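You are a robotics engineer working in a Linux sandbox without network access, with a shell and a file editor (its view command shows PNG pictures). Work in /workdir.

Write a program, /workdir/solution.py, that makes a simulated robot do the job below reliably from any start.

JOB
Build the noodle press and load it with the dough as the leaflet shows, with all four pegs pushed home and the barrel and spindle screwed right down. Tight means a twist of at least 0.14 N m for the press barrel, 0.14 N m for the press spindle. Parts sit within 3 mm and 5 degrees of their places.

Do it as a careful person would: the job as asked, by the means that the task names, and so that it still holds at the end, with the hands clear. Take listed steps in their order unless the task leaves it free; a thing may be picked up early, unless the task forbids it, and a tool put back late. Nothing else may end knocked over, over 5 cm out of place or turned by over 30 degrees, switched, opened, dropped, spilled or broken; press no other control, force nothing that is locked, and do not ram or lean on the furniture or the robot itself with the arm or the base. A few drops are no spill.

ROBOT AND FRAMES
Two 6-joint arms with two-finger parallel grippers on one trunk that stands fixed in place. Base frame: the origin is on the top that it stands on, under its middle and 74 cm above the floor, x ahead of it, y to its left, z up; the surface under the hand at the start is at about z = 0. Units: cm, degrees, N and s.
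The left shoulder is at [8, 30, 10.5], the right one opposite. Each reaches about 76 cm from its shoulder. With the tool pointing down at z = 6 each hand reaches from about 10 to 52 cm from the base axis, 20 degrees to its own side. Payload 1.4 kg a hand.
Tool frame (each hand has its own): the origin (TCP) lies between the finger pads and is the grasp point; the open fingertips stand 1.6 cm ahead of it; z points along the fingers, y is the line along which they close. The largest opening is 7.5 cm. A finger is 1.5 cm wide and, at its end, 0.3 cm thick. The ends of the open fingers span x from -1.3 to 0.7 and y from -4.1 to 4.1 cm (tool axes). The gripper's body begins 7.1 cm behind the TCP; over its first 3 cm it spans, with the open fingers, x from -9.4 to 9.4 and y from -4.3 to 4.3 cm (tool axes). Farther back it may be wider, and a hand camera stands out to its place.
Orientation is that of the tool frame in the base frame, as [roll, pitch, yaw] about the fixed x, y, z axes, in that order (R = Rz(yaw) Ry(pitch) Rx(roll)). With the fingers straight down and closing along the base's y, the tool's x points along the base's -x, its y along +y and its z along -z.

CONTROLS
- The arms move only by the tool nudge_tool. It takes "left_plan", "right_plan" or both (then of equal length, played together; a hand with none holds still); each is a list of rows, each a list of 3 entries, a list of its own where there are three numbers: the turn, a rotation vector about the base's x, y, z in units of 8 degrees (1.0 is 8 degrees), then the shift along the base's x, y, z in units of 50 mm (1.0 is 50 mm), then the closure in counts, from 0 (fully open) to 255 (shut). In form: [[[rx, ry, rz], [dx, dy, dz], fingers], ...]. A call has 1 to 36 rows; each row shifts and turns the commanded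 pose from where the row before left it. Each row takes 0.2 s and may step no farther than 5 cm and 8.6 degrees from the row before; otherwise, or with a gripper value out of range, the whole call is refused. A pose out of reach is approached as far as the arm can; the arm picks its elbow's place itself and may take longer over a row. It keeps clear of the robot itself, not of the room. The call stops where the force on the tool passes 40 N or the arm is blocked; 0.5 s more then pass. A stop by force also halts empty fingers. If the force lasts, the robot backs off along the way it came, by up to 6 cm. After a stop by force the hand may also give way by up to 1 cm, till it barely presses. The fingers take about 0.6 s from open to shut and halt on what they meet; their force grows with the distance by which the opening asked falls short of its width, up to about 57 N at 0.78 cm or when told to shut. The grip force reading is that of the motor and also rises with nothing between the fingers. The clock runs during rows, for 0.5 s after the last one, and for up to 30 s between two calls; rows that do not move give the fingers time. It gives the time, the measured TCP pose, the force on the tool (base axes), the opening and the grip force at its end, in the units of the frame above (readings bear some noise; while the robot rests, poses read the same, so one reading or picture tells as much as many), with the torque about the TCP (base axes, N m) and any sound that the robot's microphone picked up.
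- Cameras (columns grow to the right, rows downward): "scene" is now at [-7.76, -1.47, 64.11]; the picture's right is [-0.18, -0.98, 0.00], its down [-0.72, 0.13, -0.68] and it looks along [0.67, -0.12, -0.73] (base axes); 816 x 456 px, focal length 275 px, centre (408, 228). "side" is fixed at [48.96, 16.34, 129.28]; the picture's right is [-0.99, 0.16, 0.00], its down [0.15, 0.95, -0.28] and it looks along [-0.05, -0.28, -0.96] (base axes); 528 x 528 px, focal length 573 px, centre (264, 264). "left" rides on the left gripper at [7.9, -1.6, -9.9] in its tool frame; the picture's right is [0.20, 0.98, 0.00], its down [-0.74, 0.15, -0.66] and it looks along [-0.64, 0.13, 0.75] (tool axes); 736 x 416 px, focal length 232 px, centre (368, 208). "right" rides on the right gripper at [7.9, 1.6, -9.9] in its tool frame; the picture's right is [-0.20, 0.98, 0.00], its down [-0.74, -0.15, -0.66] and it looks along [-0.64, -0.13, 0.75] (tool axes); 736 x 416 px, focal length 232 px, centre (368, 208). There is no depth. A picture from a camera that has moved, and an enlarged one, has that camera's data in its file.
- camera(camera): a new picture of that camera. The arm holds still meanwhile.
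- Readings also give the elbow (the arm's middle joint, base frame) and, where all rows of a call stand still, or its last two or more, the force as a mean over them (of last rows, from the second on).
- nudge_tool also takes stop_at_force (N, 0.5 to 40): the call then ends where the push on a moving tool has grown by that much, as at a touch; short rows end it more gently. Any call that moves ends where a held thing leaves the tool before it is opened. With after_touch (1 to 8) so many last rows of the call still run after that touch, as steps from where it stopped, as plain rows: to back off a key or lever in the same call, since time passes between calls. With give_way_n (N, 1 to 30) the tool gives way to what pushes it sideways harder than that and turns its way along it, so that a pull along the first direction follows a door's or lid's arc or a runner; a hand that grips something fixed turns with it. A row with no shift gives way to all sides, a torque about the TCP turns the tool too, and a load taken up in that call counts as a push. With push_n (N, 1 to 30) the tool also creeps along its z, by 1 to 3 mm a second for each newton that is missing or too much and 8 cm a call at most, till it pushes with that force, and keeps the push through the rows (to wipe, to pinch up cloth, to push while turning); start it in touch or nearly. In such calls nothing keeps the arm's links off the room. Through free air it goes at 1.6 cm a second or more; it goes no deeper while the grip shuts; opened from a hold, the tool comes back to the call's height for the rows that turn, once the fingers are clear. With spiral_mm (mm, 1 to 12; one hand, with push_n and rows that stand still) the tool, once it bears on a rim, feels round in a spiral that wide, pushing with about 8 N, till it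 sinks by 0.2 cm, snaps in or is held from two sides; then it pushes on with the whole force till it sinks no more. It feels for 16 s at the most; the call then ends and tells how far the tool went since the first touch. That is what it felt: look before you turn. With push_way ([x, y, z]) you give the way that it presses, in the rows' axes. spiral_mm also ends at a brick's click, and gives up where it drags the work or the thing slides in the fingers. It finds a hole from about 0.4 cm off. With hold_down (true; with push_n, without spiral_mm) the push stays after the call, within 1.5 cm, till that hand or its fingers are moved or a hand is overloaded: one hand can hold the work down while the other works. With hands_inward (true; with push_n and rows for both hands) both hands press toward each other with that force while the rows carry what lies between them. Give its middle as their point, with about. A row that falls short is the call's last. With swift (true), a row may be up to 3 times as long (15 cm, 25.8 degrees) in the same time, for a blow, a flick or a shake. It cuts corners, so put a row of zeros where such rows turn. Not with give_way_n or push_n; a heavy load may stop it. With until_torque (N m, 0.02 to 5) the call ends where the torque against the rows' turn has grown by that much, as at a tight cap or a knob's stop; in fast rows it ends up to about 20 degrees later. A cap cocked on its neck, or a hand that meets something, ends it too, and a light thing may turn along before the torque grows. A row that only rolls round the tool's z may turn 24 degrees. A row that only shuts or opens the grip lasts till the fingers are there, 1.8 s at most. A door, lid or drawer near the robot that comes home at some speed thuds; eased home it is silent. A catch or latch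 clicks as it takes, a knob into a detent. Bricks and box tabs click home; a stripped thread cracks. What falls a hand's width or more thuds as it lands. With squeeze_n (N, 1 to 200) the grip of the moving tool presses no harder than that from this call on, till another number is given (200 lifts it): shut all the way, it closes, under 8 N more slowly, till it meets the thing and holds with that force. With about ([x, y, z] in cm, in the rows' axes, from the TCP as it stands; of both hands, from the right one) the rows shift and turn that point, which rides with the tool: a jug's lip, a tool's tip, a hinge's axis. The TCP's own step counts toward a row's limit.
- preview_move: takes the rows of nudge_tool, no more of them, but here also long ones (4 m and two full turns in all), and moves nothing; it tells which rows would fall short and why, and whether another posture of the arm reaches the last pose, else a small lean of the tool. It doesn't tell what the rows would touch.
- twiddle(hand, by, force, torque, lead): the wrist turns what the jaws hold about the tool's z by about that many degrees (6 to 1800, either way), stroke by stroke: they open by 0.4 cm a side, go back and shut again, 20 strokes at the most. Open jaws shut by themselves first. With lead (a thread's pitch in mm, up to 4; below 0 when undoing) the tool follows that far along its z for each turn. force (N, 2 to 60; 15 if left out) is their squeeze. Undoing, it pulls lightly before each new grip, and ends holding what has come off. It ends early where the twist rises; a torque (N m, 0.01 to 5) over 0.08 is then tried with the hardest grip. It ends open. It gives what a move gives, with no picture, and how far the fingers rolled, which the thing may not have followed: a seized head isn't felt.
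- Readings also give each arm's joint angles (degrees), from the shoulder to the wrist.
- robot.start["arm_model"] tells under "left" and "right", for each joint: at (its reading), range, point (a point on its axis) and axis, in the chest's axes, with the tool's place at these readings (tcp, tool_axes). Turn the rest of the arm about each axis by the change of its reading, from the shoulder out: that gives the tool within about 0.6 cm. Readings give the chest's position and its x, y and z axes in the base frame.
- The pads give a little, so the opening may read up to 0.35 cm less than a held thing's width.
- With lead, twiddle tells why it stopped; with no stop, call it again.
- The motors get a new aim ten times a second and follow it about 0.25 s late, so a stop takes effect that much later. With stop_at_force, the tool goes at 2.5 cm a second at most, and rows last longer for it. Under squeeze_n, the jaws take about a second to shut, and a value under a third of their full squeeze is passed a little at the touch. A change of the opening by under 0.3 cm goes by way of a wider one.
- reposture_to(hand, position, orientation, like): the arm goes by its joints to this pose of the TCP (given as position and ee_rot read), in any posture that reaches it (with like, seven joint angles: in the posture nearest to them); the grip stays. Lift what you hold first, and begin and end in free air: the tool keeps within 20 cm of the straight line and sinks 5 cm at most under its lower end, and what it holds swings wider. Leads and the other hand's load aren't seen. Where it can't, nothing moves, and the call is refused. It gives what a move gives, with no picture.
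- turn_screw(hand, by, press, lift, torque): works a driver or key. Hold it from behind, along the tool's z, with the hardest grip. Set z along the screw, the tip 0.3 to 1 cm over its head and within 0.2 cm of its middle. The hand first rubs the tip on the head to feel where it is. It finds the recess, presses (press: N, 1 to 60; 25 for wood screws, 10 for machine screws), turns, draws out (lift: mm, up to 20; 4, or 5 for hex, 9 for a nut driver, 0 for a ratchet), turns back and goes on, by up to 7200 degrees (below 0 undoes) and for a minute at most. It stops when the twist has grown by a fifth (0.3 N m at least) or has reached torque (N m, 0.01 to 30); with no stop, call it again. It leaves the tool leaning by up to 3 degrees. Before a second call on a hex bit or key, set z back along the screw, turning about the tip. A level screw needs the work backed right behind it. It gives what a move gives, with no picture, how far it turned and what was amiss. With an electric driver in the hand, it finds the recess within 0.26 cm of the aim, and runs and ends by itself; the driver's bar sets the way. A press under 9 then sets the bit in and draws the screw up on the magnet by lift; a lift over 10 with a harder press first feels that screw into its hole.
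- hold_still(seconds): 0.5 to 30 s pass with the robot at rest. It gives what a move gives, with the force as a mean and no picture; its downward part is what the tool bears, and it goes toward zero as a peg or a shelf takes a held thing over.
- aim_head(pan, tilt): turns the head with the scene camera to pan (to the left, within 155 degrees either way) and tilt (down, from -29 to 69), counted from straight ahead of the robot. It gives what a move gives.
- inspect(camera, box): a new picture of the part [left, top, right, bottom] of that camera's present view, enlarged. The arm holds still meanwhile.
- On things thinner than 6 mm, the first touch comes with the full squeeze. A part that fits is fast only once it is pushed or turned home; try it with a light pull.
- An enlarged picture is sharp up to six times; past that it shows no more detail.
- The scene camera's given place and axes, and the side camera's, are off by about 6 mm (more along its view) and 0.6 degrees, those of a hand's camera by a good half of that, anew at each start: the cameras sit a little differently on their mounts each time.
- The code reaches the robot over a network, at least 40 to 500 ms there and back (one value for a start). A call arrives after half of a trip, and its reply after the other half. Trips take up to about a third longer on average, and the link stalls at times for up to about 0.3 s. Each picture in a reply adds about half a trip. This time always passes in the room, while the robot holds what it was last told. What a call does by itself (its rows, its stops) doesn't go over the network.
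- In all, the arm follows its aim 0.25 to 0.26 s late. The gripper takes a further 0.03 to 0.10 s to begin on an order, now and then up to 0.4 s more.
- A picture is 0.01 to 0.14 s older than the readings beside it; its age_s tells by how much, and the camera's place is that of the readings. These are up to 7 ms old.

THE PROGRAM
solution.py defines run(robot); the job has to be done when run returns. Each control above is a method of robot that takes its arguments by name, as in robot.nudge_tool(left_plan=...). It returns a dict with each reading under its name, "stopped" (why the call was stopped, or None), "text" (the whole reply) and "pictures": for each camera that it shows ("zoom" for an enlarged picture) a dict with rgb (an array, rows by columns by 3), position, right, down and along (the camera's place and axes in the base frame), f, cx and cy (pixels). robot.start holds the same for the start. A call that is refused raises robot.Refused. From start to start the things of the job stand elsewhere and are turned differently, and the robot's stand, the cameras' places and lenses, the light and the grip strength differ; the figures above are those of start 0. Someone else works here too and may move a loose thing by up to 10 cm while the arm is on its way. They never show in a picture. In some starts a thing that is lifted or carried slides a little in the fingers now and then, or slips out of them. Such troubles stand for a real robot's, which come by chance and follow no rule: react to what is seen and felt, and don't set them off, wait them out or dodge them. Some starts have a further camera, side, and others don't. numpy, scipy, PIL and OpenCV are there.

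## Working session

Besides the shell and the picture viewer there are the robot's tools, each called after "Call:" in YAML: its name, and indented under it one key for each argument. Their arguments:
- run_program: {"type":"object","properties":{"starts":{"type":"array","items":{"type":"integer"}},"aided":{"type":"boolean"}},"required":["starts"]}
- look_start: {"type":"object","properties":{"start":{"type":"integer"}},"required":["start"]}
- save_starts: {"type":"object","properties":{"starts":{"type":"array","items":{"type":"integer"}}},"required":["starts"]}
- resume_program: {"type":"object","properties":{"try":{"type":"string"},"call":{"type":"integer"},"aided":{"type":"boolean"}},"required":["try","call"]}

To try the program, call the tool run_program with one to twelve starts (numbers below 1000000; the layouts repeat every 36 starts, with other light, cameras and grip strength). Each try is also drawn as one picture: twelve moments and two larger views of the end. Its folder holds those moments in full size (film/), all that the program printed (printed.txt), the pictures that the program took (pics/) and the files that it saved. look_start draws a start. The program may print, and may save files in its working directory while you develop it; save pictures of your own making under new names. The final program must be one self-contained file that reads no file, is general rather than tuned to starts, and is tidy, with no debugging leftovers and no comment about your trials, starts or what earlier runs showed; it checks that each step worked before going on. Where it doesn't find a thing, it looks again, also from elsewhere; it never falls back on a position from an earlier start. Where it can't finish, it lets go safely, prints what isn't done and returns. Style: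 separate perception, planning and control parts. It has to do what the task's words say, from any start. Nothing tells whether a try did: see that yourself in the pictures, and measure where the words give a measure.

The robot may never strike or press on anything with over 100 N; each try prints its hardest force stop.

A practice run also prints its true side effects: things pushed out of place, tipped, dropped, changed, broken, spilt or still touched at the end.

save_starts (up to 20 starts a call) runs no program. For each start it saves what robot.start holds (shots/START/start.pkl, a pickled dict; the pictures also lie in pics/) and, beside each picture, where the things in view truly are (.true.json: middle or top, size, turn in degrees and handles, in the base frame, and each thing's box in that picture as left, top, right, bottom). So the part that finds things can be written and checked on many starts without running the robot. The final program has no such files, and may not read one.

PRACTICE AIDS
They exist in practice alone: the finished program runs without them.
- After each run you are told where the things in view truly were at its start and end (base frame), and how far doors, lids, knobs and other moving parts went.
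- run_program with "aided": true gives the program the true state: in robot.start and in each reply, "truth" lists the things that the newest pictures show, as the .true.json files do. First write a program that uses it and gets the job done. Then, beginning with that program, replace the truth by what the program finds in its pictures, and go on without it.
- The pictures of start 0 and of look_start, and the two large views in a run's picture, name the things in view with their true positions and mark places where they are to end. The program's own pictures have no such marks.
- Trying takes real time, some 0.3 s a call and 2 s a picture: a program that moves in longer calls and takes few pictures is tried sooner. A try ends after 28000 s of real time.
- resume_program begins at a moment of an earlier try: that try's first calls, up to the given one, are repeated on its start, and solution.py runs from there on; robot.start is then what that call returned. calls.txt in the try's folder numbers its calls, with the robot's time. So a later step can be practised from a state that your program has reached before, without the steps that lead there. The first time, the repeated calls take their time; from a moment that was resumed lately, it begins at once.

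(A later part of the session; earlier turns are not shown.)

```bash
cd /workdir && cat src/*.py > solution.py; for r in runs/058_*; do echo == $r; grep -E "MISHAP" $r/log.txt | cut -c1-170;  awk '/STATE t07/{p=1} /STATE s08/{p=0} p' $r/log.txt | grep -iE "held|PUSHED" | sed 's/tool \[[^]]*\]//; s/base\[[^]]*\]//' | cut -c1-150; done; grep -v "   mv" runs/058_start64/log.txt | tail -60 | cut -c1-200
```

```text
== runs/058_start63
#115 t213 MISHAP Mishap the bowl is not as it was approach < pick < make < take_for < fit_part < do_step < insist
#422 t743   LOOK k0422 right True q held=0.82 mera=0.80 sure=0.80   held [0.04 -0.01 -0.09 | 0.2 0.1 -0.1] cpu 0.5
#430 t755   LOOK k0430 right True q held=0.81 mera=0.79   held [-0.05 -0.02 0.06 | -0.0 -0.0 -0.0] cpu 0.3
#430 t755  PUSHED dough True dist 3.57
== runs/058_start64
#482 t987 MISHAP Stuck no arm can take the peg and bring it to its place move_to_seat < take_for < fit_part < do_step < insist
#497 t1006 MISHAP Stuck no arm can take the peg and bring it to its place move_to_seat < take_for < fit_part < do_step < insist
#512 t1024 MISHAP Stuck no arm can take the peg and bring it to its place move_to_seat < take_for < fit_part < do_step < insist
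#527 t1043 MISHAP Stuck no arm can take the peg and bring it to its place move_to_seat < take_for < fit_part < do_step < insist
#542 t1061 MISHAP Stuck no arm can take the peg and bring it to its place move_to_seat < take_for < fit_part < do_step < insist
#557 t1079 MISHAP Stuck no arm can take the peg and bring it to its place move_to_seat < take_for < fit_part < do_step < insist
#572 t1097 MISHAP Stuck no arm can take the peg and bring it to its place move_to_seat < take_for < fit_part < do_step < insist
#587 t1115 MISHAP Stuck no arm can take the peg and bring it to its place move_to_seat < take_for < fit_part < do_step < insist
#602 t1133 MISHAP Stuck no arm can take the peg and bring it to its place move_to_seat < take_for < fit_part < do_step < insist
#368 t768   LOOK k0368 right True q held=0.85 mera=0.79 sure=0.83   held [0.07 -0.02 -0.12 | 0.4 0.2 -0.3] cpu 0.2
#376 t783   LOOK k0376 right True q held=0.83 mera=0.78   held [-0.07 -0.03 0.08 | -0.0 0.0 -0.1] cpu 0.4
#376 t783  PUSHED dough True dist 3.51
== runs/058_start67
#400 t802   LOOK k0400 right True q held=0.81 mera=0.77 sure=0.81   held [-0.04 -0.01 -0.04 | -0.2 0.2 0.3] cpu 0.4
#403 t805   LOOK k0403 right True q held=0.80 mera=0.79 sure=0.83   held [0.01 0.00 -0.01 | 0.0 -0.0 0.0] cpu 0.5
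#409 t814   LOOK k0409 right True q held=0.81 mera=0.75   held [-0.03 0.00 0.04 | -0.1 0.0 -0.0] cpu 0.4
#409 t814  PUSHED dough True dist 3.37
== runs/058_start68
#452 t1005 MISHAP Mishap the beam is not where it was approach < pick < make < take_for < fit_part < do_step < insist
#396 t885   LOOK k0396 right True q held=0.85 mera=0.78 sure=0.84   held [0.08 -0.02 -0.18 | 0.1 0.1 -0.0] cpu 0.3
#402 t894   LOOK k0402 right True q held=0.83 mera=0.77   held [-0.10 -0.02 0.11 | -0.1 -0.0 0.0] cpu 0.5
#402 t894  PUSHED dough True dist 3.43
== runs/058_start70
#64 t161 MISHAP Mishap stopped in row 10 (right hand): the held thing left the tool; the commanded pose is now the measured one break_off < send < follow < go < travel < 
#429 t958   LOOK k0429 right True q held=0.79 mera=0.71 sure=0.78   held [0.03 -0.04 -0.03 | 1.2 0.3 -1.1] cpu 0.5
#434 t966   LOOK k0434 right True q held=0.76 mera=0.69   held [-0.03 -0.01 0.04 | -0.1 0.0 0.0] cpu 0.4
#434 t966  PUSHED dough True dist 3.44
== runs/058_start71
#596 t1104 MISHAP Mishap stopped in row 7 (right hand): the held thing left the tool; the commanded pose is now the measured one break_off < send < follow < trace < slide
#639 t1186 MISHAP Mishap the fingers shut to 4.1 cm on the spindle pick < make < take_for < fit_part < do_step < insist
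#654 t1201 MISHAP Mishap the spindle is not as it was approach < pick < make < take_for < fit_part < do_step < insist
#675 t1233 MISHAP Mishap the fingers shut to 2.7 cm on the spindle pick < make < take_for < fit_part < do_step < insist
#698 t1267 MISHAP Mishap the fingers shut to 4.0 cm on the spindle pick < make < take_for < fit_part < do_step < insist
#713 t1285 MISHAP Mishap the spindle is not as it was approach < pick < make < take_for < fit_part < do_step < insist
#733 t1317 MISHAP Mishap the fingers shut to 3.2 cm on the spindle pick < make < take_for < fit_part < do_step < insist
#757 t1354 MISHAP Mishap the part has left the tool break_off < send < follow < trace < slide < pick < make < take_for < fit_part < do_step < insist
#434 t818   LOOK k0434 right True q held=0.83 mera=0.78 sure=0.80   held [-0.10 0.01 0.04 | -0.3 0.2 0.3] cpu 0.5
#439 t824   LOOK k0439 right True q held=0.84 mera=0.77   held [0.02 0.00 -0.03 | 0.0 0.1 -0.0] cpu 0.2
#439 t824  PUSHED dough True dist 3.50
#448 t924  PLAN right peg (30.50 -35.00 0.00 y20.0 t0.0) cost 1.1 grip 12 w1.6 tool tilt 47 head -70 put None cpu 0.1
#448 t924    route 4 cpu 0.1
#451 t929   LOOK k0451 right True q mera=0.83 sure=0.86 tool [-0.00 0.01 -0.04 | -0.0 -0.0 -0.0] peg[0.08 -0.11 0.00 | 0.0 -0.0 1.1]  cpu 0.1
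#455 t938    shut right (200.0, 0.0) 1.46 57.70
#456 t940    route 4 cpu 0.2
#459 t947   LOOK k0459 right True q held=0.89 mera=0.78 sure=0.86 tool [0.04 0.04 0.09 | -0.1 -0.1 -0.1] base[-0.07 0.09 0.02 | -0.0 -0.1 0.4] held [-0.02 0.01 -0.07 | -0.2 0.0 0.2] cpu 0.2
#462 t953  PUSHED first upper peg True dist 1.62
#468 t959   CHECK k0468 first upper peg q mera=0.78 sure=0.84 sure=0.86 [-0.01 -0.01 -0.01 | 0.4 0.6 1.0] (-9.63 -0.01 23.39 y1.0 t0.8) True
#468 t959 STATE s11 real 1163 rss 363
#468 t959    route 3 cpu 0.1
#471 t963   LOOK k0471 right True q mera=0.81 sure=0.89 tool [0.01 -0.03 0.04 | 0.1 -0.1 -0.0] base[-0.04 0.04 -0.01 | 0.0 0.1 0.3]  cpu 0.2
#475 t975    shut right (25,) 3.12 21.10
#476 t976    shut right (45,) 3.08 45.10
#479 t982 STATE t11 real 1180 rss 363
#479 t982    route 3 cpu 0.1
#482 t987   LOOK k0482 right True q mera=0.78 sure=0.83 tool [-0.08 -0.03 0.08 | -0.1 -0.1 0.1] peg[-0.18 0.08 -0.04 | -0.0 0.1 -0.2]  cpu 0.2
#482 t987 MISHAP Stuck no arm can take the peg and bring it to its place move_to_seat < take_for < fit_part < do_step < insist
#494 t995   REVIEW missing [] cpu 0.3
#494 t995   FOUND [] cpu 0.0
#497 t1006   LOOK k0497 right True q mera=0.77 sure=0.84 tool [-0.03 -0.10 0.05 | -0.1 -0.1 -0.1] peg[-0.02 -0.02 -0.04 | -0.0 0.0 0.1]  cpu 0.2
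#497 t1006 MISHAP Stuck no arm can take the peg and bring it to its place move_to_seat < take_for < fit_part < do_step < insist
#509 t1014   REVIEW missing [] cpu 0.2
#509 t1014   FOUND [] cpu 0.0
#512 t1024   LOOK k0512 right True q mera=0.77 sure=0.84 tool [-0.05 -0.09 0.04 | -0.1 -0.1 -0.1] peg[-0.01 0.05 -0.03 | -0.0 0.0 -0.1]  cpu 0.2
#512 t1024 MISHAP Stuck no arm can take the peg and bring it to its place move_to_seat < take_for < fit_part < do_step < insist
#524 t1032   REVIEW missing [] cpu 0.2
#524 t1032   FOUND [] cpu 0.0
#527 t1043   LOOK k0527 right True q mera=0.78 sure=0.85 tool [-0.04 -0.09 0.03 | -0.0 0.0 -0.1] peg[-0.00 0.02 -0.02 | 0.0 0.0 -0.0]  cpu 0.2
#527 t1043 MISHAP Stuck no arm can take the peg and bring it to its place move_to_seat < take_for < fit_part < do_step < insist
#539 t1050   REVIEW missing [] cpu 0.2
#539 t1050   FOUND [] cpu 0.0
#542 t1061   LOOK k0542 right True q mera=0.78 sure=0.84 tool [-0.06 -0.09 0.02 | 0.0 -0.1 -0.1] peg[-0.02 -0.01 -0.02 | 0.0 0.0 -0.0]  cpu 0.2
#542 t1061 MISHAP Stuck no arm can take the peg and bring it to its place move_to_seat < take_for < fit_part < do_step < insist
#554 t1069   REVIEW missing [] cpu 0.2
#554 t1069   FOUND [] cpu 0.0
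#557 t1079   LOOK k0557 right True q mera=0.78 sure=0.83 tool [-0.06 -0.08 0.02 | -0.1 -0.1 -0.1] peg[-0.01 -0.00 -0.02 | 0.0 0.0 -0.0]  cpu 0.2
#557 t1079 MISHAP Stuck no arm can take the peg and bring it to its place move_to_seat < take_for < fit_part < do_step < insist
#569 t1087   REVIEW missing [] cpu 0.2
#569 t1087   FOUND [] cpu 0.0
#572 t1097   LOOK k0572 right True q mera=0.77 sure=0.84 tool [-0.00 -0.07 0.02 | -0.0 -0.1 -0.1] peg[-0.02 0.01 -0.02 | 0.0 0.0 0.0]  cpu 0.2
#572 t1097 MISHAP Stuck no arm can take the peg and bring it to its place move_to_seat < take_for < fit_part < do_step < insist
#584 t1105   REVIEW missing [] cpu 0.2
#584 t1105   FOUND [] cpu 0.0
#587 t1115   LOOK k0587 right True q mera=0.77 sure=0.84 tool [-0.03 -0.07 -0.02 | 0.0 -0.1 -0.1] peg[0.01 -0.02 -0.02 | 0.0 0.0 0.0]  cpu 0.1
#587 t1115 MISHAP Stuck no arm can take the peg and bring it to its place move_to_seat < take_for < fit_part < do_step < insist
#599 t1123   REVIEW missing [] cpu 0.2
#599 t1123   FOUND [] cpu 0.0
#602 t1133   LOOK k0602 right True q mera=0.77 sure=0.84 tool [-0.04 -0.07 0.01 | -0.0 -0.1 -0.1] peg[-0.02 0.06 -0.01 | 0.0 0.0 -0.1]  cpu 0.2
#602 t1133 MISHAP Stuck no arm can take the peg and bring it to its place move_to_seat < take_for < fit_part < do_step < insist
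#602 t1133 Traceback (most recent call last):
  File "solution.py", line 3578, in run
    job.assemble(); job.withdraw(); log('DONE'); print('DONE')
    ~~~~~~~~~~~~^^
  File "solution.py", line 3429, in assemble
    self.insist(self.do_step, self.steps_left[0])
    ~~~~~~~~~~~^^^^^^^^^^^^^^^^^^^^^^^^^^^^^^^^^^
  File "solution.py", line 3383, in insist
    raise Stuck(str(trouble))
<run_path>.Stuck: no arm can take the peg and bring it to its place
```

```bash
cd /workdir && sed -n 1,278p src/54_planner.py
```

```text
# A move: an arm takes a part by a hold; put is where it sets it down for a new grip, if it has to.
Move = namedtuple('Move', 'cost arm part take put')
# A turning: each stroke begins with the grip at this heading on the press and turns clockwise by span.
Turning = namedtuple('Turning', 'cost arm grip heading span')


def total(hold):
    return hold.cost + hold.grip.cost


def gap_to_base(poses, points):
    """About the least level gap between points and a base, for many poses or many sets of points."""
    local = np.abs(apply(inverse(poses), points))
    return np.maximum(local[..., 0] - 11.5, local[..., 1] - 5.5).min(-1)


def feasible(holds, count):
    return sorted((hold for hold in holds if np.isfinite(hold.cost)), key=total)[:count]


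def least_cost(holds_by_arm):
    return min((total(hold) for holds in holds_by_arm.values() for hold in holds), default=np.inf)


class Planner:
    """Chooses the press's site, and the arm and the grip for each part."""
    PARK = np.r_[-30, FOLDED]
    REGRIP = 3.5      # what it costs to put a part down and take it anew

    def __init__(self, world, arms):
        self.world, self.arms = world, arms
        self.site = None
        self.reserved = None      # poses of the base that no part may be set down near
        self.shunned = []         # poses of a tool at which something has gone wrong in this step

    def bodies(self, arm, without=()):
        """What is in an arm's way while the other one is parked."""
        other, = (one for one in self.arms if one is not arm)
        return self.world.bodies(without) + [(arm_shape(other.model, self.PARK), ORIGIN)]

    def on_table(self, arm, part, T, grips, askew=False):
        floor = min(apply(T, part.kind.shape.vertices())[:, 2].min(), self.world.floor_at(T[:3, 3]) + 0.15)
        return holds_on_table(arm.model, self.bodies(arm, [part]), floor, part.kind, T, grips, self.shunned, askew)

    def all_takes(self, arm, part):
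        """The holds on a part that is to be set down elsewhere, the handiest first."""
        kind = part.kind
        grips = kind.grips + kind.spare + ([] if part.upright() else kind.rescue_grips(part.T))
        return feasible(self.on_table(arm, part, part.T, grips, kind is PEG and part.upright()), 30)

    def takes(self, part):
        """For each arm the handiest holds in which a part can be set down upright."""
        return {arm: [take for take in self.all_takes(arm, part) if spare_height(take.grip.pose, 0) > -0.1][:6]
                for arm in self.arms}

    def at_seat(self, arm, seat, grips, without=()):
        return holds_at_seat(arm.model, self.bodies(arm, without), self.world.one(BASE).T, seat, grips, self.shunned)

    def choose_site(self):
        """A place for the base between the trays, at which the arms can do every step."""
        base, trays = self.world.one(BASE), self.world.trays()
        sites = np.array([shift(x, y, 0) @ rot_z(90 + 0.7 * azimuth((x - 6, y)) + turn)
                          for x in np.arange(29, 42, 1.5) for y in np.arange(-16, 24, 1.0)
                          for turn in (-30, -20, -10, 0, 10, 20, 30)])
        skins = apply(sites, BASE.skin)
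        x, y = sites[:, 0, 3], sites[:, 1, 3]
        turn = np.arctan2(sites[:, 1, 0], sites[:, 0, 0]) / RAD - 90 - 0.7 * np.arctan2(y, x - 6) / RAD
        gap = Obstacles([(tray.shape, tray.T) for tray in trays]).gap(skins)
        cost = ((x - 34) / 3.5) ** 2 + (y / 9) ** 2 + (turn / 12) ** 2 + 0.5 * (3 - gap) ** 2
        cost[(gap < 0.8) | (self.world.floor_at(skins).max(1) > 0)] = np.inf
        for part in self.world.things:
            if part.kind in KIT and part is not base:
                cost += 1.5 * self.crowds_site(sites, part)
        best = np.inf, None
        for _ in range(14):
            k = cost.argmin()
            if np.isinf(cost[k]) or cost[k] > best[0] - 6:
                break
            work = self.work_at(sites[k])
            best = min(best, (0.5 * cost[k] + work, sites[k]), key=lambda pair: pair[0])
            cost[(np.hypot(x - x[k], y - y[k]) < 2.5) & (abs(turn - turn[k]) < 5)] = np.inf
        if best[1] is None:
            raise Stuck('there is no place on the table at which the arms can build the press')
        self.site = best[1]

    @staticmethod
    def crowds_site(sites, part):
        """Whether a part is in the way of a press at each of these sites."""
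        return gap_to_base(sites, apply(part.T, part.kind.skin)) < (1.5 if part.kind is POST else 3.0)

    def in_the_way(self, way):
        """The parts that the base would come too near on a way, or at its end."""
        found = []
        for part in self.world.things:
            if part.kind in KIT and part.kind is not BASE:
                gaps = gap_to_base(way, apply(part.T, part.kind.skin))
                if gaps.min() < min(1.5, gaps[0] - 0.2) or self.crowds_site(way[-1], part):
                    found.append(part)
        return found

    def way_for_base(self):
        """Level poses that lead the base to the site, past as few parts as may be."""
        base = self.world.one(BASE)
        start = shift(*base.T[:2, 3], 0) @ rot_z(yaw_of(base.T))
        fixed = Obstacles(self.world.bodies([thing for thing in self.world.things if thing.kind in KIT]))
        turn = wrap(yaw_of(self.site) - yaw_of(start), 180)
        middle = (start[:3, 3] + self.site[:3, 3]) / 2
        best = np.inf, None
        for turn, aside, share in itertools.product((turn, turn - np.copysign(180, turn)), grid((-8, -8), (8, 8), 4),
                                                    (0.5, 0, 1)):
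            via = shift(middle + aside) @ rot_z(yaw_of(start) + share * turn)
            goal = shift(self.site[:3, 3]) @ rot_z(yaw_of(start) + turn)
            way = np.r_[start[None], straight(start, via, 2), straight(via, goal, 2)]
            cost = 0.1 * length(aside) + 0.02 * abs(turn) + 0.3 * abs(share - 0.5)
            if abs(turn) < 115 and cost < best[0]:
                gaps = fixed.gap(apply(shift(HOVER * UP) @ way, BASE.skin))
                cost += 30 * (gaps.min() < min(0.7, gaps[0] - 0.2))
                cost += sum(30 if part.kind is POST else 2 for part in self.in_the_way(way))
                best = min(best, (cost, way), key=lambda pair: pair[0])
        self.reserved = best[1]
        return best[1]

    def move_along(self, way):
        """The move that brings the base farthest along a way; it is put down on the last of the poses given."""
        base = self.world.one(BASE)
        flat = self.world.floor_at(apply(way, BASE.skin)).max(1) == 0
        best = Move(np.inf, None, base, None, None)
        for arm in self.arms:
            room = Room(arm.model, self.bodies(arm, [base]))
            for take in feasible(self.on_table(arm, base, base.T, BASE.grips), 120):
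                tools = way @ inverse(base.T) @ take.tool
                costs = np.maximum(room.reach_cost(tools)[1], room.reach_cost(shift(HOVER * UP) @ tools)[1])
                ends = np.flatnonzero(np.isfinite(np.cumsum(costs)) & flat)
                if len(ends) and ends[-1] > 0:
                    end = ends[-1] + 1
                    cost = total(take) + costs[:end].max() + (end < len(way)) * (4 + 6 * (1 - end / len(way)))
                    if cost < best.cost:
                        cost += room.cost(shift(0.5 * HOVER * UP) @ tools[:end], OPEN).max()
                        best = min(best, Move(cost, arm, base, take, way[:end]), key=lambda move: move.cost)
        if np.isinf(best.cost):
            raise Stuck('no arm can bring the base between the arms')
        return best

    def work_at(self, site):
        """How awkward all steps together are with the base at a site, even if it turns a little there."""
        world = World()
        world.things = self.world.trays() + [Thing(BASE, site)]
        trial, work = Planner(world, self.arms), 0.0
        for seat in LEAFLET_ORDER:
            for turn in (-5, 2, 0) if seat.kind is BEAM else (0,):
                world.one(BASE).T = site @ rot_z(turn)
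                work += min(total(hold) for arm in self.arms for hold in trial.at_seat(arm, seat, seat.kind.grips))
            world.set_seat(seat, seat.pose)
            try:
                work += total(trial.pinch_for(seat)[1]) if seat.kind is PEG else 0
                work += trial.turning_for(seat).cost - 2 if seat.kind in TURNING_GRIPS else 0
            except Stuck:
                return np.inf
            if np.isinf(work):
                break
        return work

    def spots(self, part, rest, away_from_site=1.5):
        """Poses at which a part could rest so with room round it, and how tight it is there."""
        kind = part.kind
        yaws = np.arange(0, (kind.period or 1) if rest is ORIGIN else 360, 20)
        poses = (shift(grid((6, -56), (62, 56), 3.5))[:, None] @ rot_z(yaws) @ rest).reshape(-1, 4, 4)
        floors = self.world.floor_at(apply(poses, kind.skin))
        poses[:, 2, 3] += floors.max(1)
        skins = apply(poses, kind.skin)
        gap = Obstacles(self.world.bodies([part])).gap(skins)
        from_site = gap_to_base(self.site, skins)
        from_way = np.min([gap_to_base(T, skins) for T in self.reserved], 0)
        free = ((np.ptp(floors, axis=1) == 0) & self.world.over_table(skins, 5).all(1) & (gap > 1.0)
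                & (from_site > away_from_site) & (from_way > 2.2))
        return poses[free], (0.4 * (3 - gap) + 2 * np.exp(-from_site / 6))[free]

    @staticmethod
    def reach_costs(arm, kind, poses, holds):
        """For each hold's grip and each pose, a first guess at the cost from the arm's reach alone."""
        turns = kind.turns[::2] if len(kind.turns) > 2 else kind.turns
        room = Room(arm.model, [])
        return np.array([total(hold) + room.reach_cost(poses[:, None] @ turns @ hold.grip.pose)[1].min(1)
                         for hold in holds]).reshape(len(holds), len(poses))

    def regrip(self, part, takes, gives, away_from_site=1.5):
        """The best move that takes a part by one of takes, and sets it down for one of gives."""
        poses, cost = self.spots(part, ORIGIN, away_from_site)
        cost = cost + 0.01 * np.linalg.norm(poses[:, :3, 3] - part.T[:3, 3], axis=1)
        guess = cost.copy()
        for holds in (takes, gives):
            guess += np.concatenate([self.reach_costs(arm, part.kind, poses, holds[arm]) for arm in holds]
                                    + [np.full((1, len(poses)), np.inf)]).min(0)
        best = Move(np.inf, None, part, None, None)
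        for tried in range(70):
            k = guess.argmin()
            if np.isinf(guess[k]) or (tried > 12 and guess[k] > best.cost - 1.0):
                break
            guess += 0.25 * (np.linalg.norm(poses[:, :3, 3] - poses[k, :3, 3], axis=1) < 6)
            guess[k] = np.inf
            put, again = (min(((total(a) + b.cost, arm, a, b) for arm in holds if holds[arm] for a, b in
                               zip(holds[arm], self.on_table(arm, part, poses[k], [h.grip for h in holds[arm]]))),
                              key=lambda option: option[0]) for holds in (takes, gives))
            if put[0] + again[0] + cost[k] < best.cost:
                best = Move(put[0] + again[0] + cost[k], put[1], part, put[2], poses[k])
        return best

    def spot_near(self, point, arm, part, grip, rest, then=()):
        """A pose near a point at which an arm can set a part down so, and take it again by one of the grips of then."""
        poses, cost = self.spots(part, rest, -20 if part.kind is BASE else 1.5)
        cost = cost + 0.08 * np.linalg.norm(poses[:, :3, 3] - point, axis=1)
        near = np.argsort(cost)[:2000]
        poses, cost, needs = poses[near], cost[near], [grips for grips in ([grip], then) if grips]
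        for grips in needs:
            cost += self.reach_costs(arm, part.kind, poses, [Hold(0, one, None, None, None) for one in grips]).min(0)
        return next((poses[k] for k in np.argsort(cost)[:40] if np.isfinite(cost[k])
                     and all(feasible(self.on_table(arm, part, poses[k], grips), 1) for grips in needs)), None)

    def spot_for(self, arm):
        """A pose near by at which an arm can set down the part that it holds, upright if it can."""
        part = arm.held
        for _, rest in part.kind.hanging(arm.grip)[:8]:
            spot = self.spot_near(arm.tool[:3, 3], arm, part, arm.grip, rest)
            if spot is not None:
                return spot
        raise Stuck('there is no place to set the %s down' % part.kind.name)

    def rescue(self, part):
        """A move that brings a part before an arm, as nearly upright as may be; let go, it tips the rest of the way."""
        options = [Move(total(take) + cost, arm, part, take, rest) for arm in self.arms
                   for take in self.all_takes(arm, part) for cost, rest in part.kind.hanging(take.grip)[:4]]
        for move in sorted(options, key=lambda move: move.cost)[:24]:
            arm, lies = move.arm, part.kind.falls_to(move.put)[0] > max(tilt_of(part.T) - 30, 0)
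            then = part.kind.righting_grips(move.put) if lies else []
            if then or not lies:
                before_arm = arm.linkage.foot * [1, 0.9, 0] + 28 * X
                spot = self.spot_near(before_arm, arm, part, move.take.grip, move.put, then)
                if spot is not None:
                    return move._replace(put=spot)
        return Move(np.inf, None, part, None, None)

    def next_move(self, parts, gives):
        """The first move toward having one of parts in a hand by one of the grips of gives."""
        best = min((Move(total(take) + give.cost, arm, part, take, None) for part in parts for arm in gives
                    for take, give in zip(self.on_table(arm, part, part.T, part.kind.grips), gives[arm])),
                   key=lambda move: move.cost)
        ends = {arm: feasible(gives[arm], 4) for arm in gives}
        if best.cost > least_cost(ends) + self.REGRIP:
            takes = {part: self.takes(part) for part in parts}
            for part in sorted(parts, key=lambda part: least_cost(takes[part]))[:2]:
                move = self.regrip(part, takes[part], ends)
                best = min(best, move._replace(cost=move.cost + self.REGRIP - 1.5), key=lambda move: move.cost)
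        for part in parts:
            if np.isinf(best.cost) and any(ends.values()):
                best = self.rescue(part)
        return best

    def move_to_seat(self, seat):
        """The next move for a seat. A part on the press goes first, then a fallen post, and a doubtful part last."""
        parts = self.world.all(seat.kind)
        if not parts:
            raise Stuck('the %s is not found' % seat.name)
        press = Obstacles([(self.world.press_shape(), self.world.one(BASE).T)])

        def rank(part):
            on_press = part.bottom() > 1.5 and press.gap(apply(part.T, part.kind.skin)[None])[0] < 0.5
            return self.world.doubts_about(part), not on_press, part.upright() or part.kind is not POST

        for _, group in itertools.groupby(sorted(parts, key=rank), rank):
            group = list(group)
            move = self.next_move(group, {arm: self.at_seat(arm, seat, seat.kind.grips, group) for arm in self.arms})
            if np.isfinite(move.cost):
                return move
        raise Stuck('no arm can take the %s and bring it to its place' % seat.kind.name)

    def view_of(self, seat):
```

```bash
cd /workdir && cat dev/off.py | head -40; cat src/52_holds.py; sed -n 1,110p src/50_room.py
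```

```text
# offline: job=offline('runs/012_start4','ready')
import os,pickle,sys,time,glob
os.makedirs('/tmp/off',exist_ok=True); os.chdir('/tmp/off')
exec(''.join(open(f).read() for f in sorted(glob.glob('/workdir/src/*.py')))+open('/workdir/dev/harness.py').read())
_LOG=sys.stdout
class _R:
    start=pickle.load(open('/workdir/shots/0/start.pkl','rb')); Refused=Exception
def offline(run,name):
    job=Job(Rob(_R())); load(job,'/workdir/%s/st_%s.pkl'%(run,name)); job.planner.reserved=job.planner.site[None] if job.planner.site is not None else None; return job


# ======================================================================
# Planning: how to hold a part, and where to put it
# ======================================================================

# A hold: the tool's pose on the part, the part's pose, and where the empty hand comes from or leaves to.
Hold = namedtuple('Hold', 'cost grip tool part back')
FINGER_GAP = 0.9
BACK_OFF = 4.5
HOVER = 2.2         # the base is carried so high
STANDOFF = 1.2      # a part waits so far from the press before it goes in


def opening_for(width, gap=FINGER_GAP):
    return np.minimum(width + 2 * gap, OPEN)


def best_holds(room, grips, poses, way, shunned, gap=FINGER_GAP, extra=0.0, from_above=False):
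    """For each grip the best hold on a part at one of poses, from which it can be shifted along way.

    Holds near the shunned poses of the tool, at which something has gone wrong, cost more.
    A hand that comes from above sees more of a small part than one that comes along its fingers."""
    tools = poses @ np.array([grip.pose for grip in grips])[:, None]
    poses = np.broadcast_to(poses, tools.shape)
    widths = np.array([grip.width for grip in grips])[:, None] + np.zeros(tools.shape[:2])

    def add(cost, moved_tools, opening, share):
        alive = np.isfinite(cost)
        cost = cost.copy()
        if alive.any():
            cost[alive] += share * room.cost(moved_tools[alive], opening[alive])
        return cost

    cost = add(np.zeros(widths.shape) + extra, tools, opening_for(widths, gap), 1.0)
    alive = np.isfinite(cost)
    if room.handles and alive.any():
        cost[alive] += np.where(room.catches(tools[alive], widths[alive]), np.inf, 0)
    for T in shunned:
        cost += 2.5 * ((np.linalg.norm(tools[..., :3, 3] - T[:3, 3], axis=-1) < 7)
                       & (np.sum(tools[..., :3, :3] * T[:3, :3], (-1, -2)) > 1 + 2 * np.cos(14 * RAD)))
    for offset in way:
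        cost = add(cost, shift(offset) @ tools, widths, 0.7 / len(way))
    backward = -tools[..., :3, 2]
    options = []
    level_way = unit(backward * [1, 1, 0] + 0.1 * UP)
    prices = (0.5, 0.0, 0.7) if from_above else (0.0, 0.1, 0.2)
    for direction, lean, price in zip((backward, UP + 0 * backward, level_way), (0, 0, 10), prices):
        option = np.where(np.sum(direction * backward, -1) < 0.55, np.inf, cost + price)
        back, half_way = (shift(share * BACK_OFF * direction) @ tools @ rot_y(-share * lean) for share in (1, 0.5))
        for stop in (back, half_way):
            option = add(option, stop, opening_for(widths, gap), 0.25)
        options.append((option, back))
    costs, backs = (np.array(values) for values in zip(*options))
    holds = []
    for g, grip in enumerate(grips):
        option, p = np.unravel_index(costs[:, g].argmin(), costs[:, g].shape)
        holds.append(Hold(costs[option, g, p], grip, tools[g, p], poses[g, p], backs[option, g, p]))
    return holds


def lift_for(kind):
    """How far a part is raised from the table."""
    return {POST: 3.5, SPINDLE: 3.7, BASE: HOVER}.get(kind, 2.5)


def way_up(kind, T, bodies):
    """The shifts by which a part is taken up from T. It has to come clear of the press; a peg first leaves its post."""
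    if kind is BASE or T[2, 3] < BASE_TOP:
        return [lift_for(kind) * UP]
    obstacles, skin = Obstacles(bodies), apply(T, kind.skin)
    pulls = np.outer(np.arange(0, 4.5 if kind is PEG else 0.1, 0.5), -T[:3, 0])
    pull = pulls[np.argmax(obstacles.gap(skin + pulls[:, None] + 1.2 * UP) > 0.4)]
    lifts = pull + np.outer(np.arange(lift_for(kind), 20), UP)
    lift = lifts[np.argmax(obstacles.gap(skin + lifts[:, None]) > 0.1)]
    return [pull, lift] if pull.any() else [lift]


ASKEW = np.array(list(itertools.product((0, -15, 15, -28, 28), (0, -10, 10))))      # degrees of turn and of lean


def askew_poses(grip):
    """Poses beside a peg's own from which the shutting fingers turn it into this grip."""
    pad, across = apply(grip.pose, (0.1, 0, 0.9)), np.cross(grip.pose[:3, 1], UP)
    rise = np.abs(np.sin(ASKEW[:, 1] * RAD)) * (grip.width / 2 + 1.2)
    return shift(np.outer(rise, UP)) @ turned_about(pad, UP, ASKEW[:, 0]) @ turned_about(pad, across, ASKEW[:, 1])


def holds_on_table(model, bodies, floor, kind, T, grips, shunned=(), askew=False):
    """The holds for picking a part up at T, or for putting it down there."""
    room = Room(model, bodies, [(kind.shape, T)], floor)
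    poses = np.array([askew_poses(grip) for grip in grips]) if askew else kind.turns
    extra = np.abs(ASKEW) @ (0.03, 0.12) if askew else 0.0
    *pull, lift = way_up(kind, T, bodies)
    way = [*pull, *np.linspace(sum(pull, 0 * UP), lift, int(lift[2] / 4) + 2)[1:]]
    return best_holds(room, grips, T @ poses, way, shunned, extra=extra, from_above=kind is PEG)


def holds_at_seat(model, bodies, press, seat, grips, shunned=()):
    """The holds for bringing a part to its seat."""
    T = press @ shift(seat.offset(seat.drop)) @ seat.pose
    distances = np.linspace(seat.drop, seat.travel + STANDOFF, int((seat.travel - seat.drop) / 4) + 2)[1:]
    way = [press[:3, :3] @ (seat.offset(distance) - seat.offset(seat.drop)) for distance in distances]
    room = Room(model, bodies, [(seat.kind.shape, T)])
    return best_holds(room, grips, T @ seat.kind.turns, way, shunned, 0.5)


# ======================================================================
# Planning: free room and ways through it
# ======================================================================

class Stuck(Exception):
    """A step can't be done as things stand."""


FOLDED = np.array([-20.0, 78, 72, 90, 0])      # the outer five joints of an arm that is drawn in and up


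def arm_balls(model, q, opening):
    """Centres and radii of balls that cover fingertips, fingers, palm and links, for many postures."""
    frames = model.frames(q)
    finger = FINGER_POINTS + np.multiply.outer(np.broadcast_to(opening, len(q)), [[0, 0.5, 0]])
    fingers = apply(frames[6], np.concatenate([finger, finger * [1, -1, 1]], 1))
    tips = np.tile(FINGER_POINTS[:, 2] > -1.5, 2)
    links = np.concatenate([apply(frames[joint], balls[:, :3]) for joint, balls in LINK_BALLS.items()], 1)
    return [(fingers[:, tips], 0.0), (fingers[:, ~tips], 0.0),
            (apply(frames[6], model.palm[:, :3]), model.palm[:, 3]),
            (links, np.concatenate(list(LINK_BALLS.values()))[:, 3])]


def self_gap(linkage, q, opening):
    """How much nearer the robot would let the hand come to the feet, the shoulder and the upper arm."""
    finger = np.array([(-0.3, 0.1, -0.25), (0, 1.7, -5.9), (-4.3, -1.8, -6.4)])
    finger = finger + np.multiply.outer(np.broadcast_to(opening, len(q)), [[0, 0.5, 0]])
    camera = np.tile([8.5, -2 * linkage.sign, -11.1], (len(q), 1, 1))
    frames = linkage.frames(q)
    centres = apply(frames[6], np.concatenate([finger, finger * [1, -1, 1], camera], 1))
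    from_feet = np.min([np.abs(centres - [6, y, 0]) for y in (-30, 30)], 0) - [0, 6.9, 4.5]
    from_shoulder = centres - apply(frames[1], [(0, 0, 0)]) + 0.6 * UP
    from_upper_arm = np.abs(apply(inverse(frames[1]), centres) - 13 * UP) - 13 * UP
    gaps = np.min([np.linalg.norm(np.maximum(from_feet, 0), axis=-1) - 3.7,
                   np.linalg.norm(from_shoulder, axis=-1) - 4.5,
                   np.linalg.norm(np.maximum(from_upper_arm, 0), axis=-1) - 3.8], 0)
    return (gaps - [1.6, 1.5, 4.9, 1.6, 1.5, 4.9, 2.2]).min(1)


def arm_shape(model, q):
    """An arm's bulk as convex solids."""
    _, (fingers, _), (palm, radii), _ = arm_balls(model, q[None], OPEN)
    frames = model.frames(q)
    groups = [(apply(frames[joint], balls[:, :3]), balls[:, 3]) for joint, balls in LINK_BALLS.items()]
    tips = apply(frames[6], [(0, side * 4.1, 1.6) for side in (-1, 1)])
    groups += [(palm[0], radii), (np.r_[fingers[0], tips], np.zeros(len(fingers[0]) + 2))]
    rays = unit([ray for ray in itertools.product((-1, 0, 1), repeat=3) if any(ray)])
    shape = Shape()
    for centres, radii in groups:
        outermost = np.argmax(centres @ rays.T + radii[:, None], 0)
        shape.solid(centres[outermost] + (radii[outermost, None] + 0.2) * rays)
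    return shape


class Room:
    """The room that one arm has. Its fingers may touch the handled thing, which stands on floor."""
    LEAST = np.array([0.03, 0.25, 0.35, 1.0])
    WANTED = np.array([0.8, 1.3, 1.8, 3.0])
    CRUISING = np.array([2.5, 8.0])      # gap to things and height above the table on the way

    def __init__(self, model, bodies, handled=(), floor=0.0):
        self.model, self.floor = model, floor
        self.others, self.handled, self.handles = Obstacles(bodies), Obstacles(handled), bool(handled)

    def gaps(self, q, opening):
        """The gaps of fingertips, fingers, palm and links to things, and their heights."""
        groups = arm_balls(self.model, q, opening)
        gaps = np.stack([self.others.gap(*group) for group in groups], 1)
        gaps[:, 2] = np.minimum(gaps[:, 2], self_gap(self.model.linkage, q, opening) - 0.15)
        for k in (2, 3):
            gaps[:, k] = np.minimum(gaps[:, k], self.handled.gap(*groups[k]))
        (palm, radii), (links, thickness) = groups[2:]
        upper_arm = len(LINK_BALLS[1])
        apart = np.linalg.norm(palm[:, :, None] - links[:, None, :upper_arm], axis=-1)
        gaps[:, 3] = np.minimum(gaps[:, 3], (apart - radii[:, None] - thickness[:upper_arm]).min((1, 2)))
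        return gaps, np.stack([(centres[..., 2] - radii).min(1) for centres, radii in groups], 1)

    def reach_cost(self, tools):
        q = self.model.solve(tools)
        margin = self.model.linkage.margin(q)
        near = np.maximum(margin, 0)
        return q, np.where(margin > 0, 2 * np.exp(-near / 7) + 3 * np.exp(-near / 2), np.inf)

    def cost(self, tools, opening):
        """How cramped the arm is with its tool at each of these poses; infinite where it can't be."""
        q, cost = self.reach_cost(tools)
        reached = np.isfinite(cost)
        if reached.any():
            gaps, heights = self.gaps(q[reached], np.broadcast_to(opening, cost.shape)[reached])
            heights -= self.floor
            heights[:, 0] += np.where(heights[:, 0] > 0.05, 1, -1)
            gaps = np.minimum(gaps, heights)
            cramped = 3 * np.sum(np.maximum(1 - gaps / self.WANTED, 0) ** 2, 1)
            cost[reached] += np.where((gaps < self.LEAST).any(1), np.inf, cramped)
        return cost

    def catches(self, tools, widths):
        """Whether the fingertips would catch another thing as they shut to these widths."""
        tips = FINGER_POINTS[FINGER_POINTS[:, 2] > -1.5]
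        sweep = np.concatenate([tips + np.multiply.outer(widths / 2 + short, [[0, 1, 0]]) for short in (0.05, 0.5)], 1)
        return self.others.gap(apply(tools, np.concatenate([sweep, sweep * [1, -1, 1]], 1))) < 0

    def leeway(self, q, opening, load):
        """The least gap and height of the arm and of the points that it carries in its tool's frame."""
        gaps, heights = self.gaps(q, opening)
        leeway = np.c_[gaps.min(1), heights.min(1)]
        if load is not None:
            points = apply(self.model.tool(q), load)
```

```bash
cd /workdir; ls; wc -l src/*.py; cat dev/off.py; cat dev/r1.py; cat dev/b.sh
```

```text
dev
old
pics
runs
shots
solution.py
src
start0
   148 src/10_geometry.py
   211 src/20_shapes.py
   140 src/22_hand.py
   329 src/25_parts.py
   149 src/28_world.py
   278 src/30_fit.py
   202 src/32_finder.py
    74 src/35_calibration.py
   345 src/40_eyes.py
   220 src/50_room.py
   105 src/52_holds.py
   356 src/54_planner.py
   212 src/60_arm.py
   210 src/70_skills.py
   460 src/80_job.py
    11 src/90_run.py
  3450 total
# offline: job=offline('runs/012_start4','ready')
import os,pickle,sys,time,glob
os.makedirs('/tmp/off',exist_ok=True); os.chdir('/tmp/off')
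exec(''.join(open(f).read() for f in sorted(glob.glob('/workdir/src/*.py')))+open('/workdir/dev/harness.py').read())
_LOG=sys.stdout
class _R:
    start=pickle.load(open('/workdir/shots/0/start.pkl','rb')); Refused=Exception
def offline(run,name):
    job=Job(Rob(_R())); load(job,'/workdir/%s/st_%s.pkl'%(run,name)); job.planner.reserved=job.planner.site[None] if job.planner.site is not None else None; return job
Job.TRIES=9
def _id(seat): return LEAFLET_ORDER.index(seat)
wrapm(Builder,'fit_part',lambda s,r,dt,seat: dump(s,'s%02d'%_id(seat)))
for _n in ('push_home','screw_down'): wrapm(Builder,_n,lambda s,r,dt,seat: dump(s,'t%02d'%_id(seat)))
def run(robot):
    job=Job(Rob(robot))
    try:
        at=resume(job)
        if not at:
            job.get_ready(); dump(job,'ready'); at='ready'
        if at=='ready':
            job.insist(job.place_base); dump(job,'base')
        job.planner.reserved=job.planner.site[None]
        done=len(job.world.seated)
        if at[0]=='s' and (LEAFLET_ORDER[done-1].kind is PEG or LEAFLET_ORDER[done-1].kind in TURNING_GRIPS): done-=1
        job.steps_left=Job.STEPS[done:]
        job.assemble(); job.withdraw(); log('DONE'); print('DONE')
    except Exception: log(_tb.format_exc()); print(_tb.format_exc()[-100:])
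_search0=Hands.search
def _search(self,*a):
    _search0(self,*a)
    _ST['ns']=_ST.get('ns',0)+1 if self.world.missing() else 0
    if _ST['ns']>2: raise SystemError('dev: search failed thrice')
Hands.search=_search
#!/bin/sh
# builds solution.py from src, the harness and a dev script
cd /workdir; cat src/*.py dev/harness.py "$@" > solution.py; python -c "import ast;ast.parse(open('/workdir/solution.py').read())"
```

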